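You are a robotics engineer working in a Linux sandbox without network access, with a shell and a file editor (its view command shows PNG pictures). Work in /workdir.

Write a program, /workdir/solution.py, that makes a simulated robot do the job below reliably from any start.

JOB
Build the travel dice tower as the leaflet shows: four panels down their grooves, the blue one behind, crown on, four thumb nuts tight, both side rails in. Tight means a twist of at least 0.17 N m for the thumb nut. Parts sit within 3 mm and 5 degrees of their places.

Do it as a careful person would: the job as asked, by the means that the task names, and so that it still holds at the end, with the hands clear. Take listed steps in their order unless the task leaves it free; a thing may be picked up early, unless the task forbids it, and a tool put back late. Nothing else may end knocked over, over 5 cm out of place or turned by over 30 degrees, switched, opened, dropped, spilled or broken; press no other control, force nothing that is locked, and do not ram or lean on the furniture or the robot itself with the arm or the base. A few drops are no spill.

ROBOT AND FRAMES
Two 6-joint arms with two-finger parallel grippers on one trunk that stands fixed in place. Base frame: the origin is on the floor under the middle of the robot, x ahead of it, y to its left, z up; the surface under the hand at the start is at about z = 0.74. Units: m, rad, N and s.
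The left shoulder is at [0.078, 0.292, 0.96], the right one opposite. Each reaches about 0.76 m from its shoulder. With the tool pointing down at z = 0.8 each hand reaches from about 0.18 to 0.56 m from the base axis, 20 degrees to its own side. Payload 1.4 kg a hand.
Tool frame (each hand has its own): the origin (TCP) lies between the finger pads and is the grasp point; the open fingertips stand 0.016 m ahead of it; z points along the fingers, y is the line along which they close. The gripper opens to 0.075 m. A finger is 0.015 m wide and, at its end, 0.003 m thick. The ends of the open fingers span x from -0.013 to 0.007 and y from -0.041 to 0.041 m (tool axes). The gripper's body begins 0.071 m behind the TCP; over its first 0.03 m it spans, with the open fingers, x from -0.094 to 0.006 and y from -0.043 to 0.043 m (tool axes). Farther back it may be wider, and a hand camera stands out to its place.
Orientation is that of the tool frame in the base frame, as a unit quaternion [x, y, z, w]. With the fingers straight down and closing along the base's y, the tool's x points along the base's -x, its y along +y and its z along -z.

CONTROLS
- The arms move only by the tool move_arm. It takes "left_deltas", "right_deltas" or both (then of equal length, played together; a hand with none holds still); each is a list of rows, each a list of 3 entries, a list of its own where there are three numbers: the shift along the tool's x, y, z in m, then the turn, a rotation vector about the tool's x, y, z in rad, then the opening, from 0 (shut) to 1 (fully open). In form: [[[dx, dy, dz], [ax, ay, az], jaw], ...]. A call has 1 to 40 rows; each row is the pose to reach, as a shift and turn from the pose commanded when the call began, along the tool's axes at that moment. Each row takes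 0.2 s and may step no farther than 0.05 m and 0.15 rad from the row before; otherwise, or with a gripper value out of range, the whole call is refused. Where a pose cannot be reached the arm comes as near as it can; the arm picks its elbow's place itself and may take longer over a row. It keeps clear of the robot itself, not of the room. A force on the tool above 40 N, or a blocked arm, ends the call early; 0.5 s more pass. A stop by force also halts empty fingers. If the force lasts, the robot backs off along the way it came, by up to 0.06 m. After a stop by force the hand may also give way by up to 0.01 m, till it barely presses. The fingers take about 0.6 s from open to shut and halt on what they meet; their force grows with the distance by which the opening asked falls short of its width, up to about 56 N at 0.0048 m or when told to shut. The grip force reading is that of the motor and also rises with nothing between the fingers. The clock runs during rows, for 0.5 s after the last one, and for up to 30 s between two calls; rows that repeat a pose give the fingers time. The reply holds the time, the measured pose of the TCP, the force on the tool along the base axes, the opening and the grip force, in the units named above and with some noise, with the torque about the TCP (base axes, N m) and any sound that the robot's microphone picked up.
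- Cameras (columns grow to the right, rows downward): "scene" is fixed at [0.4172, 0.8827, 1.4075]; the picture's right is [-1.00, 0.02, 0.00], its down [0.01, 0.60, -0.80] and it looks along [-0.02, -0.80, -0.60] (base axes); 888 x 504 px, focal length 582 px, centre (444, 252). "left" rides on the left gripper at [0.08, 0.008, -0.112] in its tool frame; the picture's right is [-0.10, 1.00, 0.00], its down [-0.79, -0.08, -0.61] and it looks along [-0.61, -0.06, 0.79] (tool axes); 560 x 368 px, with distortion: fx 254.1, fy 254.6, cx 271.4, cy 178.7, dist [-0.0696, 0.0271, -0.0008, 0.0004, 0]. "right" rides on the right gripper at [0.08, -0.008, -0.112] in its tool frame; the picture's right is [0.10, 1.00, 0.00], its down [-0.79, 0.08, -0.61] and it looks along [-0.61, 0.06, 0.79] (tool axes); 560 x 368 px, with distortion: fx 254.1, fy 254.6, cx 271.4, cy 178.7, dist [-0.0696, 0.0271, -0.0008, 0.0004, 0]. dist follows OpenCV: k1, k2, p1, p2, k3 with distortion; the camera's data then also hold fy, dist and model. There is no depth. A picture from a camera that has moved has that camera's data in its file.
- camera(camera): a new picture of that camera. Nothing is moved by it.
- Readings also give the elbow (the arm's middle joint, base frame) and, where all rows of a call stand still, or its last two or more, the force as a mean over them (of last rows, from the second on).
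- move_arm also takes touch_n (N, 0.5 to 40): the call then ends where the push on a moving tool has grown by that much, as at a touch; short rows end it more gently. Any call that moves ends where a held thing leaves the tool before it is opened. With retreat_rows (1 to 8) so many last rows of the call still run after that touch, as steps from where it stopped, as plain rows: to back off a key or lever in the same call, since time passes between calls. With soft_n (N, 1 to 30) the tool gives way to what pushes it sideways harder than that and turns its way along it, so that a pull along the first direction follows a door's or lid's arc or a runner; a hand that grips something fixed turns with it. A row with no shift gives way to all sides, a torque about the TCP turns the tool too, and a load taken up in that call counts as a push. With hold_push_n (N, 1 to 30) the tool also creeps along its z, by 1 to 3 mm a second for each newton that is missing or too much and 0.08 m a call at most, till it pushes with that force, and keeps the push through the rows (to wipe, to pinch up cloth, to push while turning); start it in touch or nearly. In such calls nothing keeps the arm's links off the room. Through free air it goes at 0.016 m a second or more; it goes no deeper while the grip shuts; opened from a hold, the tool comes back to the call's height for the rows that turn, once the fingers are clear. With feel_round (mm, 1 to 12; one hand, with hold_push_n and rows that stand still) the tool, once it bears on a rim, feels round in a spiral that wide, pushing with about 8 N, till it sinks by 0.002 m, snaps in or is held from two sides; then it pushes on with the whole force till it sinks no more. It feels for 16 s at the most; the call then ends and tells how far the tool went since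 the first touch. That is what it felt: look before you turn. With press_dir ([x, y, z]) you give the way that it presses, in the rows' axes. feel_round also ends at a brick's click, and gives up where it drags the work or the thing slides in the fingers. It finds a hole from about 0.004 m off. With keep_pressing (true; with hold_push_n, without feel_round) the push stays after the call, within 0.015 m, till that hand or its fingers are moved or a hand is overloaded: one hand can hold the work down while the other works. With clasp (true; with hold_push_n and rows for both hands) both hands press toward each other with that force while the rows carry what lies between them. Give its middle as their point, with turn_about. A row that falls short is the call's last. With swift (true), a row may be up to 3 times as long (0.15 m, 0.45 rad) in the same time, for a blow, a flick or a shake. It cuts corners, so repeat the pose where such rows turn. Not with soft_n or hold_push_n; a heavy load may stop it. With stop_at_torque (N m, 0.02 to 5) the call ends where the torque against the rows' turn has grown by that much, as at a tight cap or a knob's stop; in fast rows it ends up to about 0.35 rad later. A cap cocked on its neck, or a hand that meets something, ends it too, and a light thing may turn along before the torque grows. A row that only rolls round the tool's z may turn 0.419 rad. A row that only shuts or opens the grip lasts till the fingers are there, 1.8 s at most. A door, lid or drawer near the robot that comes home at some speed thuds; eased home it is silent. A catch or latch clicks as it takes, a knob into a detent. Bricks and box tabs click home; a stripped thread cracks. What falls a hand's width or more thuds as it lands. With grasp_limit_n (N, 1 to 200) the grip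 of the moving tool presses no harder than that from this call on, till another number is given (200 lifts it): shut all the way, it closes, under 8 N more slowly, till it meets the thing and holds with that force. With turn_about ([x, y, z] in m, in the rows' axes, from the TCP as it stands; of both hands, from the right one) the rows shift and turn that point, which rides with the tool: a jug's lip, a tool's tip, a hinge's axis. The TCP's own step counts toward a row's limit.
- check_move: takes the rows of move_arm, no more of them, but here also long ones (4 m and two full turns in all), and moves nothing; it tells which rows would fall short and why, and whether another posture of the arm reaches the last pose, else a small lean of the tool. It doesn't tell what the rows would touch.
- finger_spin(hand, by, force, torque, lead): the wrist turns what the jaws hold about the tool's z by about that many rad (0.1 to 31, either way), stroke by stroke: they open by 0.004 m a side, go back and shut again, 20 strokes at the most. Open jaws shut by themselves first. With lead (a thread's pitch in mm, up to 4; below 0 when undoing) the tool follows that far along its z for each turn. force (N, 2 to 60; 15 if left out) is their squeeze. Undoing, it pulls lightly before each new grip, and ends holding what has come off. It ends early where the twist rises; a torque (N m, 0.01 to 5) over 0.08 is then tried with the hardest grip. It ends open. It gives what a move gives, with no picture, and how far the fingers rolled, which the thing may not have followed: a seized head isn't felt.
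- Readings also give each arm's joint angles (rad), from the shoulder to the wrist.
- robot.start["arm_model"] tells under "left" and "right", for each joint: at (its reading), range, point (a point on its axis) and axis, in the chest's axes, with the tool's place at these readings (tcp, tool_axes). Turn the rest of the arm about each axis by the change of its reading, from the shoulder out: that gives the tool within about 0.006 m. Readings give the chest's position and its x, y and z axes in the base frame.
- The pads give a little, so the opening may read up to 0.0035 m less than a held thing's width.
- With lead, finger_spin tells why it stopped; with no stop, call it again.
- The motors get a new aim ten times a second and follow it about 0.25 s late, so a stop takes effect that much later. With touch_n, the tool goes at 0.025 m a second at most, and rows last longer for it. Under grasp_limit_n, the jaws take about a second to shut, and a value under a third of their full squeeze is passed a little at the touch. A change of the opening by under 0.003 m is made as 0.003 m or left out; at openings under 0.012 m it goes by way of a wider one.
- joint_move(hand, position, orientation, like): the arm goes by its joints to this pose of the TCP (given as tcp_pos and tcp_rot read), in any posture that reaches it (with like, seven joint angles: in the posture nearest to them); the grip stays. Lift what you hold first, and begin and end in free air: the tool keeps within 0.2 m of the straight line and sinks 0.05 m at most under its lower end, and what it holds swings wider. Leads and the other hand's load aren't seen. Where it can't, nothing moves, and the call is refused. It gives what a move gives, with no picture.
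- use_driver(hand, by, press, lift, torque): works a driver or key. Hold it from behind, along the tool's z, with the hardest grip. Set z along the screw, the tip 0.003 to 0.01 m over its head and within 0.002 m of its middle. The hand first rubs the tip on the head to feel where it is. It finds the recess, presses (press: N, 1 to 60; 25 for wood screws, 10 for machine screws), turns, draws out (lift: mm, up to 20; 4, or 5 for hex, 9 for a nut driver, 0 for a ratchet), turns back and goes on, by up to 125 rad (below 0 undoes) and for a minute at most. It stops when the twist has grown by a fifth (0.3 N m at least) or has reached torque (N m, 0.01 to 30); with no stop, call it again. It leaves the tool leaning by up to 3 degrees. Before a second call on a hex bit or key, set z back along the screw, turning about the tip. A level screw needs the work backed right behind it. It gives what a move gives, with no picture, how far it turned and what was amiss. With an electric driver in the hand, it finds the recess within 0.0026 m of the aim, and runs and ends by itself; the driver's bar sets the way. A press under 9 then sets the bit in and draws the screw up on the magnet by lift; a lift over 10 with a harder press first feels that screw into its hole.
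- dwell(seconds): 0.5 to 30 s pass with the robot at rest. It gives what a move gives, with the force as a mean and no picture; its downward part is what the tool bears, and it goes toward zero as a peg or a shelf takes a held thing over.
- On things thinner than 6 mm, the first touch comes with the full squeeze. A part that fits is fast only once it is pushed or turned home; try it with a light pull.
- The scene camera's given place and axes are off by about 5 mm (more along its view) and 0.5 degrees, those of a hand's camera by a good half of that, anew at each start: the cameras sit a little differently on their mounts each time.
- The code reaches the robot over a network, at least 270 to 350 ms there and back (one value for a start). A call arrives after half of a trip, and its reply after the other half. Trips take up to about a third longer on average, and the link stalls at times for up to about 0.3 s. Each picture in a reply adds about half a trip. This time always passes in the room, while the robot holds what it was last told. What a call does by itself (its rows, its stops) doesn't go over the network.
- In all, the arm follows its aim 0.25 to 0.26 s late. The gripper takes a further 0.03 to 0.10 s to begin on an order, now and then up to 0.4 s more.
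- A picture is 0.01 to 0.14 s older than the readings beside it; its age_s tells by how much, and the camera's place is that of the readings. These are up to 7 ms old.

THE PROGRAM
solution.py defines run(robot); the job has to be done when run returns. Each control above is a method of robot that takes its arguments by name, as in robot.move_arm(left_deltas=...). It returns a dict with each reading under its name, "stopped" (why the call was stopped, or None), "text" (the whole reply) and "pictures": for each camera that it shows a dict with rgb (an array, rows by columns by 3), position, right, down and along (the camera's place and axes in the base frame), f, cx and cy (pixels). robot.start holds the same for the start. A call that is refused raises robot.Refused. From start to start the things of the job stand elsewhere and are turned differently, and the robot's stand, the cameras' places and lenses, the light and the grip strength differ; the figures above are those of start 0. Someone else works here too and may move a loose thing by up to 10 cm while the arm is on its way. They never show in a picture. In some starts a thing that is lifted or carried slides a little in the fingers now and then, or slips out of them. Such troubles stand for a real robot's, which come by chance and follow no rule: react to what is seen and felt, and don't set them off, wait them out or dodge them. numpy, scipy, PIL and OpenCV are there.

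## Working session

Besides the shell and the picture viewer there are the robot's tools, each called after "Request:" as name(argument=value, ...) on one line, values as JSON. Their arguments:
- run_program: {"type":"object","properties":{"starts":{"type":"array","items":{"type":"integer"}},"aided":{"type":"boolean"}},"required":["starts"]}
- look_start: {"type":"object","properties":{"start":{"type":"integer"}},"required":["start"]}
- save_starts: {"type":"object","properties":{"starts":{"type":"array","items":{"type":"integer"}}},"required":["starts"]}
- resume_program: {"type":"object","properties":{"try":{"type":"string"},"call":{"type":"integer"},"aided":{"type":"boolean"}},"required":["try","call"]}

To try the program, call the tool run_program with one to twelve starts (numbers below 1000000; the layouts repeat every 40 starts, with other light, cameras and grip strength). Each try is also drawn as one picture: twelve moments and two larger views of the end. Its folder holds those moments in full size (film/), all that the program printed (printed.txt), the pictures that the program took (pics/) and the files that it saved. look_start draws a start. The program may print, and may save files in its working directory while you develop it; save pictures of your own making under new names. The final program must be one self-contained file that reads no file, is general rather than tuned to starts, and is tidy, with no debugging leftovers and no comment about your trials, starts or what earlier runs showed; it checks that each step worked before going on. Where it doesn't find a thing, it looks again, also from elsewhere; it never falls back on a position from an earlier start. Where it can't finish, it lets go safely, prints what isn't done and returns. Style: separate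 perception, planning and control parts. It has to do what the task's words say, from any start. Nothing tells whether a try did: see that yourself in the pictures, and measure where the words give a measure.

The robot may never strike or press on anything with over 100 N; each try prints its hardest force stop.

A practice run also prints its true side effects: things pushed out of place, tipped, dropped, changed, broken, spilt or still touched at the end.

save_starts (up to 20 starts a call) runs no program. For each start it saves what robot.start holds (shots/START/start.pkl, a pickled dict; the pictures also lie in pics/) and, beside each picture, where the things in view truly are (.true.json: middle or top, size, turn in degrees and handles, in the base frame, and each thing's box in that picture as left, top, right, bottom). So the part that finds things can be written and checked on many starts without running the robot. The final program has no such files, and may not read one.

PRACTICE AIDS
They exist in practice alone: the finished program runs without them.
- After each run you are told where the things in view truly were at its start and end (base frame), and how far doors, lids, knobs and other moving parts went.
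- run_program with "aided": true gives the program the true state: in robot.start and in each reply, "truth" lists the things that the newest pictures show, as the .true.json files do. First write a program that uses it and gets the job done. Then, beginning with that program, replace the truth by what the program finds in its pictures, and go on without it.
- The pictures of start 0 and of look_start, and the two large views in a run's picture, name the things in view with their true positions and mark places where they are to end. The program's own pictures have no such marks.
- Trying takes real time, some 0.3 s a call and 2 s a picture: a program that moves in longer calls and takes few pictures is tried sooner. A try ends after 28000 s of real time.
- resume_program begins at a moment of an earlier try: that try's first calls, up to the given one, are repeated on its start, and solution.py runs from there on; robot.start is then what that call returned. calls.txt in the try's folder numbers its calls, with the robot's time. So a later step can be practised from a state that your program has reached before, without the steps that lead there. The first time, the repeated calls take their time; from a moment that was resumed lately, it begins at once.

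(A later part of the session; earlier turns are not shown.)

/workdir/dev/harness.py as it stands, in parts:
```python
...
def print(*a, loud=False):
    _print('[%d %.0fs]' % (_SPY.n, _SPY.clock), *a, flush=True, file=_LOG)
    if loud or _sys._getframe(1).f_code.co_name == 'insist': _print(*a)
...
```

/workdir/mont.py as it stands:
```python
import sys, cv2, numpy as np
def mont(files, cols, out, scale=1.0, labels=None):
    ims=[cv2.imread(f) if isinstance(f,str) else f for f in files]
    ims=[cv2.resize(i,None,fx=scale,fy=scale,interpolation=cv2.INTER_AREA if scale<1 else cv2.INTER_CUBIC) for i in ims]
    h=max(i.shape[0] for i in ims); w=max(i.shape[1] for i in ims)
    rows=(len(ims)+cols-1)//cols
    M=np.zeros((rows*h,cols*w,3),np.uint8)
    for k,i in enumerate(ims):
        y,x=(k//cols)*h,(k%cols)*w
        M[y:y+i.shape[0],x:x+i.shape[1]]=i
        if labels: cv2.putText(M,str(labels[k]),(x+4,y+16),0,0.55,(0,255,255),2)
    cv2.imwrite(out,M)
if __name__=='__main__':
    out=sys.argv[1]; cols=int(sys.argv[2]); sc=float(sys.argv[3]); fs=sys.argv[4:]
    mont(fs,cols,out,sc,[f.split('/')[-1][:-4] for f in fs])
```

View /workdir/runs/038_start312/film.png

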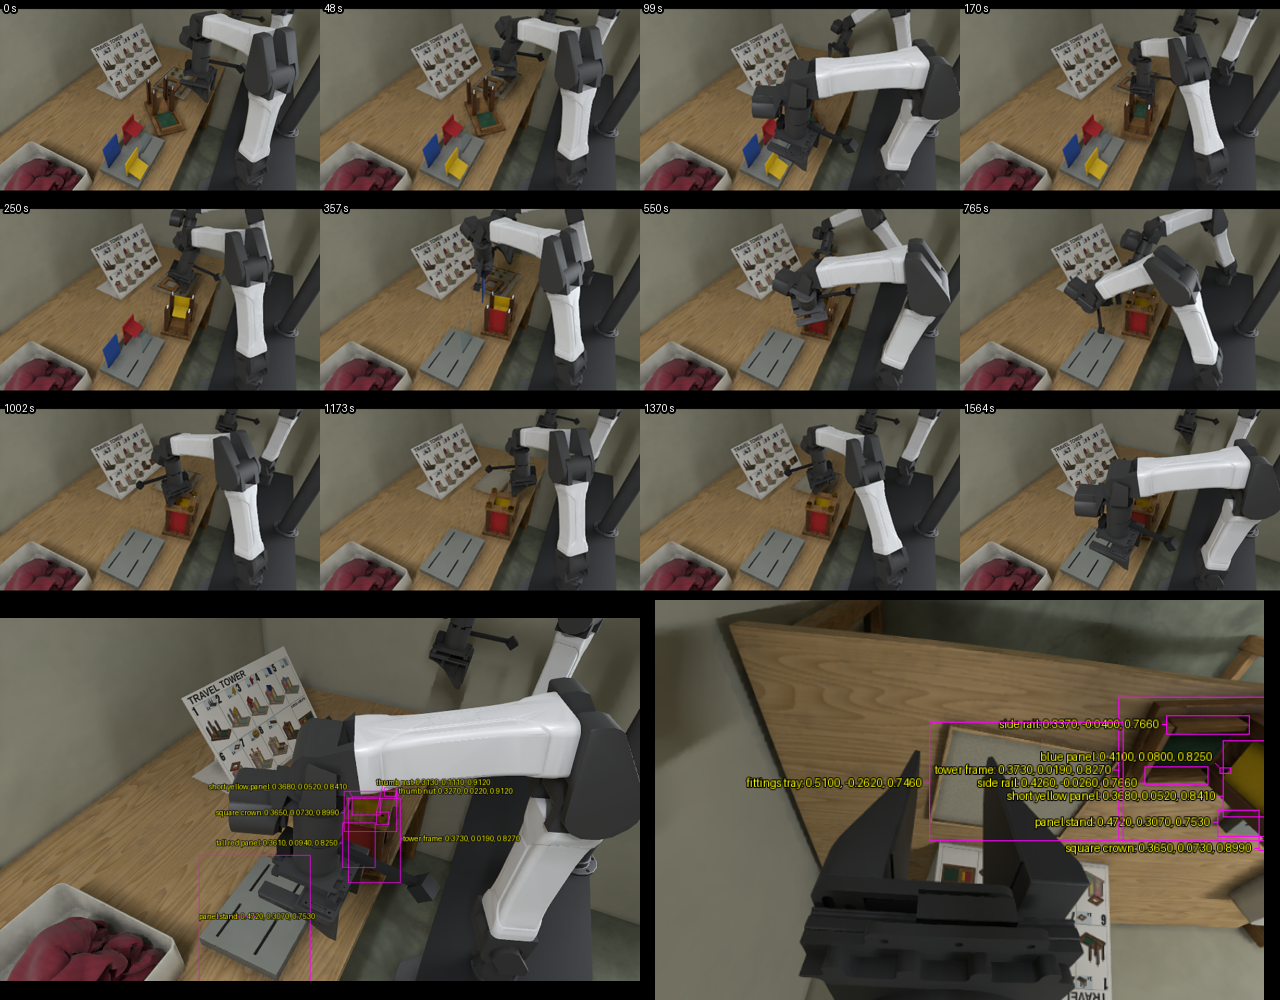

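```bash
cd /workdir && python mont.py v/m.png 2 1.2 runs/038_start312/pics/{691_left,692_right,695_right,696_left}.png && python - <<'E'
import numpy as np, math
# end truth: frame (x,y,yaw), then parts
R = {
312: ((.373,.019,-81), [('y',.368,.052,-171),('c',.321,.066,-81),('b',.41,.08,99),('r',.361,.094,9),('k',.365,.073,-81),('s',.426,-.026,-81),('s',.337,-.04,-81),('n',.416,.035,0),('n',.313,.111,0),('n',.327,.022,0)]),
313: ((.424,.068,-89), [('y',.423,.102,-179),('c',.379,.122,-89),('b',.468,.123,91),('r',.423,.144,1),('k',.424,.123,-89),('s',.38,.015,-89),('s',.469,.016,-90),('n',.468,.168,0),('n',.469,.078,0),('n',.378,.167,0),('n',.379,.077,0)]),
314: ((.378,.04,-98), [('y',.382,.074,172),('c',.341,.1,-98),('b',.43,.088,82),('r',.388,.115,-8),('k',.385,.094,-8),('s',.326,-.005,82),('s',.415,-.018,-97),('n',.334,.056,0),('n',.424,.044,0),('n',.436,.133,0),('n',.347,.145,0)]),
315: ((.373,-.081,-100), [('y',.38,-.048,170),('c',.339,-.019,-100),('b',.427,-.035,-100),('r',.387,-.007,-10),('k',.383,-.027,-100),('s',.408,-.141,80),('s',.32,-.125,80),('n',.435,.009,0),('n',.419,-.08,0),('n',.347,.025,0),('n',.331,-.063,0)]),
316: ((.362,.011,-90), [('y',.362,.045,-180),('c',.317,.066,-89),('b',.407,.067,-90),('r',.362,.087,0),('k',.361,.066,-90),('s',.317,-.041,90),('s',.407,-.041,-90),('n',.406,.111,0),('n',.407,.021,0),('n',.316,.111,0),('n',.317,.021,0)]),
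317: ((.32,.011,-78), [('y',.314,.044,-168),('c',.265,.055,-78),('b',.354,.073,-78),('r',.305,.085,12),('k',.309,.064,-168),('s',.376,-.031,-78),('s',.287,-.05,-78),('n',.344,.118,0),('n',.274,.011,0),('n',.256,.099,0),('n',.362,.03,0)]),
318: ((.292,-.004,-87), [('y',.29,.03,-177),('c',.244,.049,-88),('b',.335,.053,92),('r',.289,.072,3),('k',.29,.051,92),('s',.25,-.058,93),('s',.339,-.054,-88),('n',.337,.008,0),('n',.333,.098,0),('n',.243,.094,0),('n',.247,.004,0)]),
319: ((.323,.107,-84), [('y',.32,.141,-174),('c',.273,.156,-84),('b',.362,.166,96),('r',.315,.182,6),('k',.317,.161,-174),('s',.373,.06,-84),('s',.284,.05,-84),('n',.357,.211,0),('n',.366,.122,0),('n',.277,.112,0),('n',.267,.201,0)]),
320: ((.34,.123,-71), [('y',.329,.155,-161),('c',.28,.16,109),('b',.366,.189,109),('r',.316,.195,19),('k',.323,.175,-161),('s',.314,.059,109),('s',.4,.088,-71),('n',.294,.118,0),('n',.351,.232,0),('n',.38,.147,0),('n',.265,.203,0)]),
321: ((.288,-.013,-91), [('y',.289,.021,179),('c',.244,.043,-91),('b',.334,.041,89),('r',.289,.063,-1),('k',.289,.043,179),('s',.332,-.065,89),('s',.242,-.064,-90),('n',.334,.086,0),('n',.333,-.004,0),('n',.243,-.002,0),('n',.245,.088,0)]),
322: ((.351,-.061,-89), [('y',.35,-.027,-179),('c',.304,-.008,-89),('b',.394,-.005,-89),('r',.349,.014,1),('k',.35,-.007,-88),('s',.307,-.115,92),('s',.397,-.113,-89),('n',.396,-.05,0),('n',.393,.04,0),('n',.303,.037,0),('n',.306,-.053,0)]),
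323: ((.337,.053,-90), [('y',.338,.087,180),('c',.293,.108,90),('b',.383,.107,90),('r',.337,.128,0),('k',.338,.107,-90),('s',.293,.001,90),('s',.383,0,-90),('n',.383,.152,0),('n',.293,.063,0),('n',.293,.153,0),('n',.383,.062,0)]),
}
P = {'y':[(-34,0)],'c':[(-55,-45)],'b':[(-55,45)],'r':[(-75.5,0)],'k':[(-55,0)],'s':[(52.5,45),(52.5,-45)],'n':[(-10,45),(-10,-45),(-100,45),(-100,-45)]}
for s,((x,y,a),parts) in R.items():
    c,n=math.cos(math.radians(a)),math.sin(math.radians(a)); w=[];ya=[]
    for k,px,py,pa in parts:
        u=np.array([(px-x)*c+(py-y)*n, -(px-x)*n+(py-y)*c])*1000
        w.append(min(np.linalg.norm(u-p) for p in P[k]))
        if k!='n': ya.append(abs((pa-a+45)%90-45))
    print(s, 'worst mm %.1f'%max(w), 'worst deg', max(ya))
E
```

```text
312 worst mm 1.2 worst deg 0
313 worst mm 1.1 worst deg 1
314 worst mm 0.8 worst deg 1
315 worst mm 1.2 worst deg 0
316 worst mm 1.0 worst deg 1
317 worst mm 1.8 worst deg 0
318 worst mm 1.3 worst deg 1
319 worst mm 1.1 worst deg 0
320 worst mm 1.5 worst deg 0
321 worst mm 1.3 worst deg 1
322 worst mm 1.7 worst deg 1
323 worst mm 1.4 worst deg 0
```

View /workdir/v/m.png

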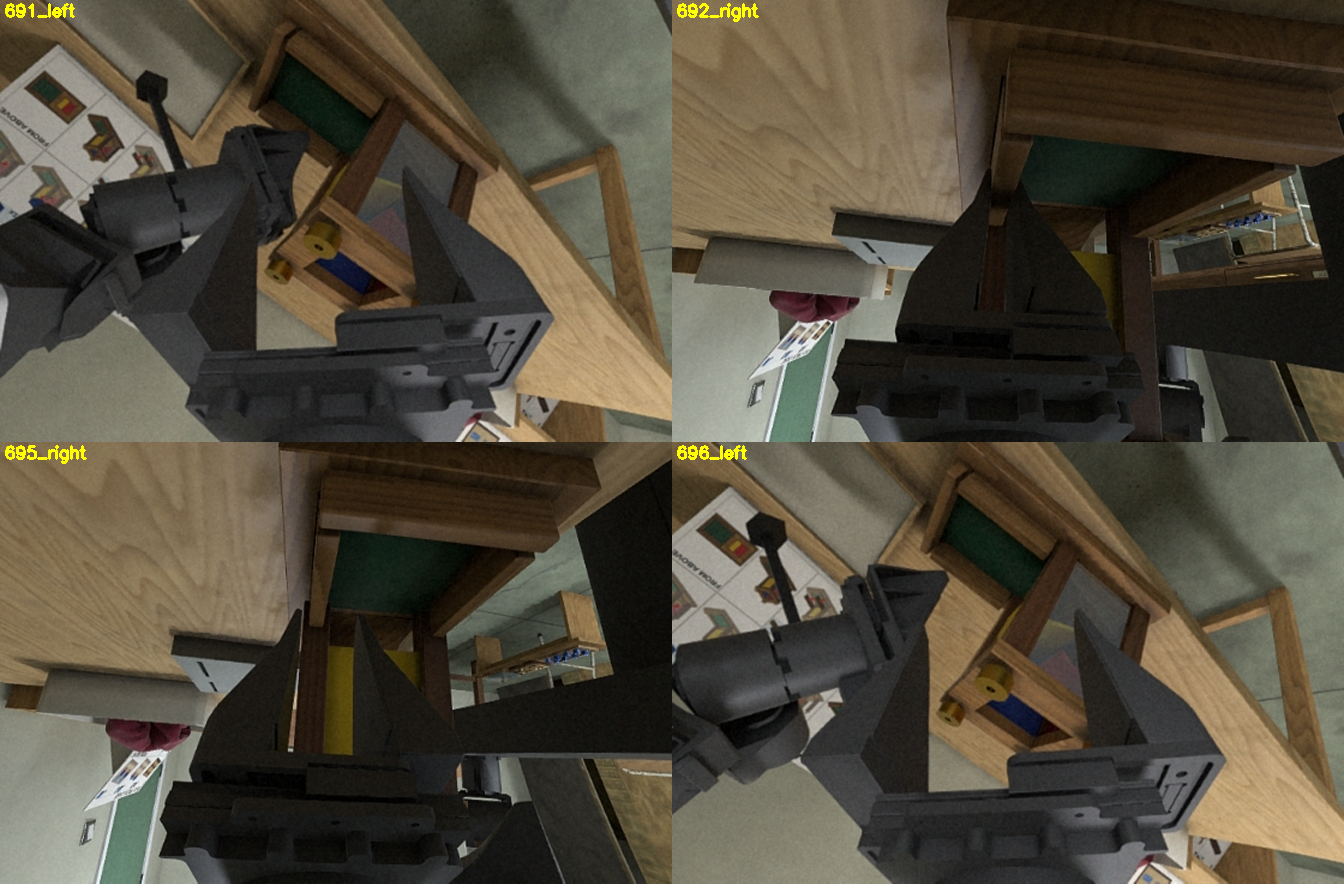

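```bash
cd /workdir && python - <<'E'
from PIL import Image
ims=[Image.open(f'runs/038_start312/film/{n}.png').convert('RGB') for n in ('09_1173s','10_1370s')]
print(ims[0].size)
w,h=ims[0].size
cs=[im.crop((int(w*.45),int(h*.3),int(w*.7),int(h*.75))).resize((666,680),Image.LANCZOS) for im in ims]
o=Image.new('RGB',(1332,680)); [o.paste(c,(666*i,0)) for i,c in enumerate(cs)]; o.save('v/n312.png')
E
```

```text
(640, 400)
```

View /workdir/v/n312.png

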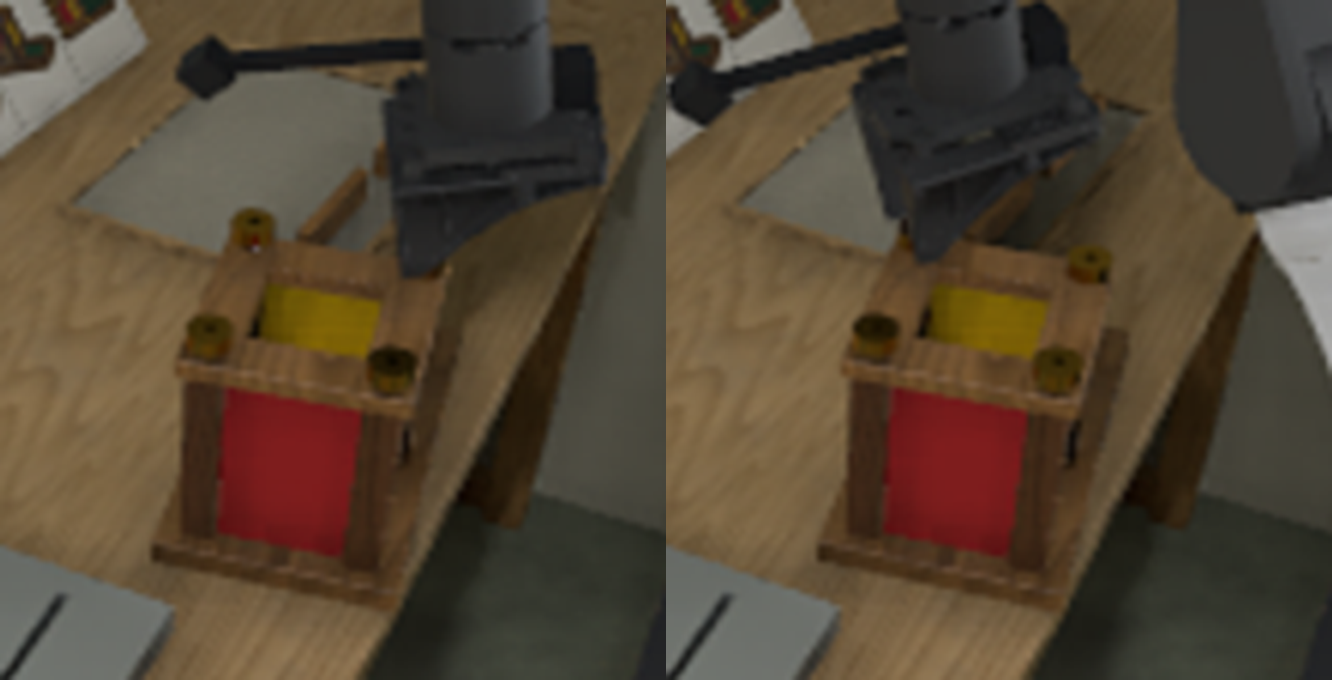

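```bash
cd /workdir && cmp solution.py runs/038_start323/solution.py && echo same && head -30 solution.py && grep -n -i -E "trial|debug|todo|earlier run|start [0-9]|truth|aided|\.save|imread|np\.load" solution.py; grep -n "^# [A-Z]" solution.py; python -m pyflakes solution.py 2>/dev/null | head
```

```text
same
"""Builds the travel dice tower with two soft arms and their hand cameras.

Geometry    poses, the arms' kinematics and the shapes of the parts
Perception  fits those shapes to pictures and learns the arms' errors from them
Planning    chooses the frame's place, grips, view points and free paths
Control     moves the arms
The job     the leaflet's steps, each checked before the next
"""
import copy
import functools
import itertools
import math

import cv2
import numpy as np
from scipy.sparse.csgraph import dijkstra
from scipy.spatial.transform import Rotation

# ======================================================================
# Geometry
# ======================================================================

MM = 0.001
TABLE = 0.74


def rot(v):
    return cv2.Rodrigues(np.asarray(v, float))[0]


1018:    def _trials(self, view, name, wider):
1023:        trials = ((seen, extra) for extra in (None, *wider) if (seen := self.sight(view, name, extra)))
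1025:            return trials
1026:        trials = list(trials)
1027:        return sorted(trials, key=lambda trial: -max(trial[0].merit(), 0.75, trials[0][0].merit() + 0.03))
1034:        for seen, extra in self._trials(view, name, wider):
20:# Geometry
334:# The kit's measures in mm. Every part has its origin under its middle; the frame's x points to the felt.
361:# The ways in which a nut comes to rest: upright, leaning on its boss and rim, on its rim, upside down.
513:# Perception
1179:# Planning
1773:# Control
1915:# The job
```

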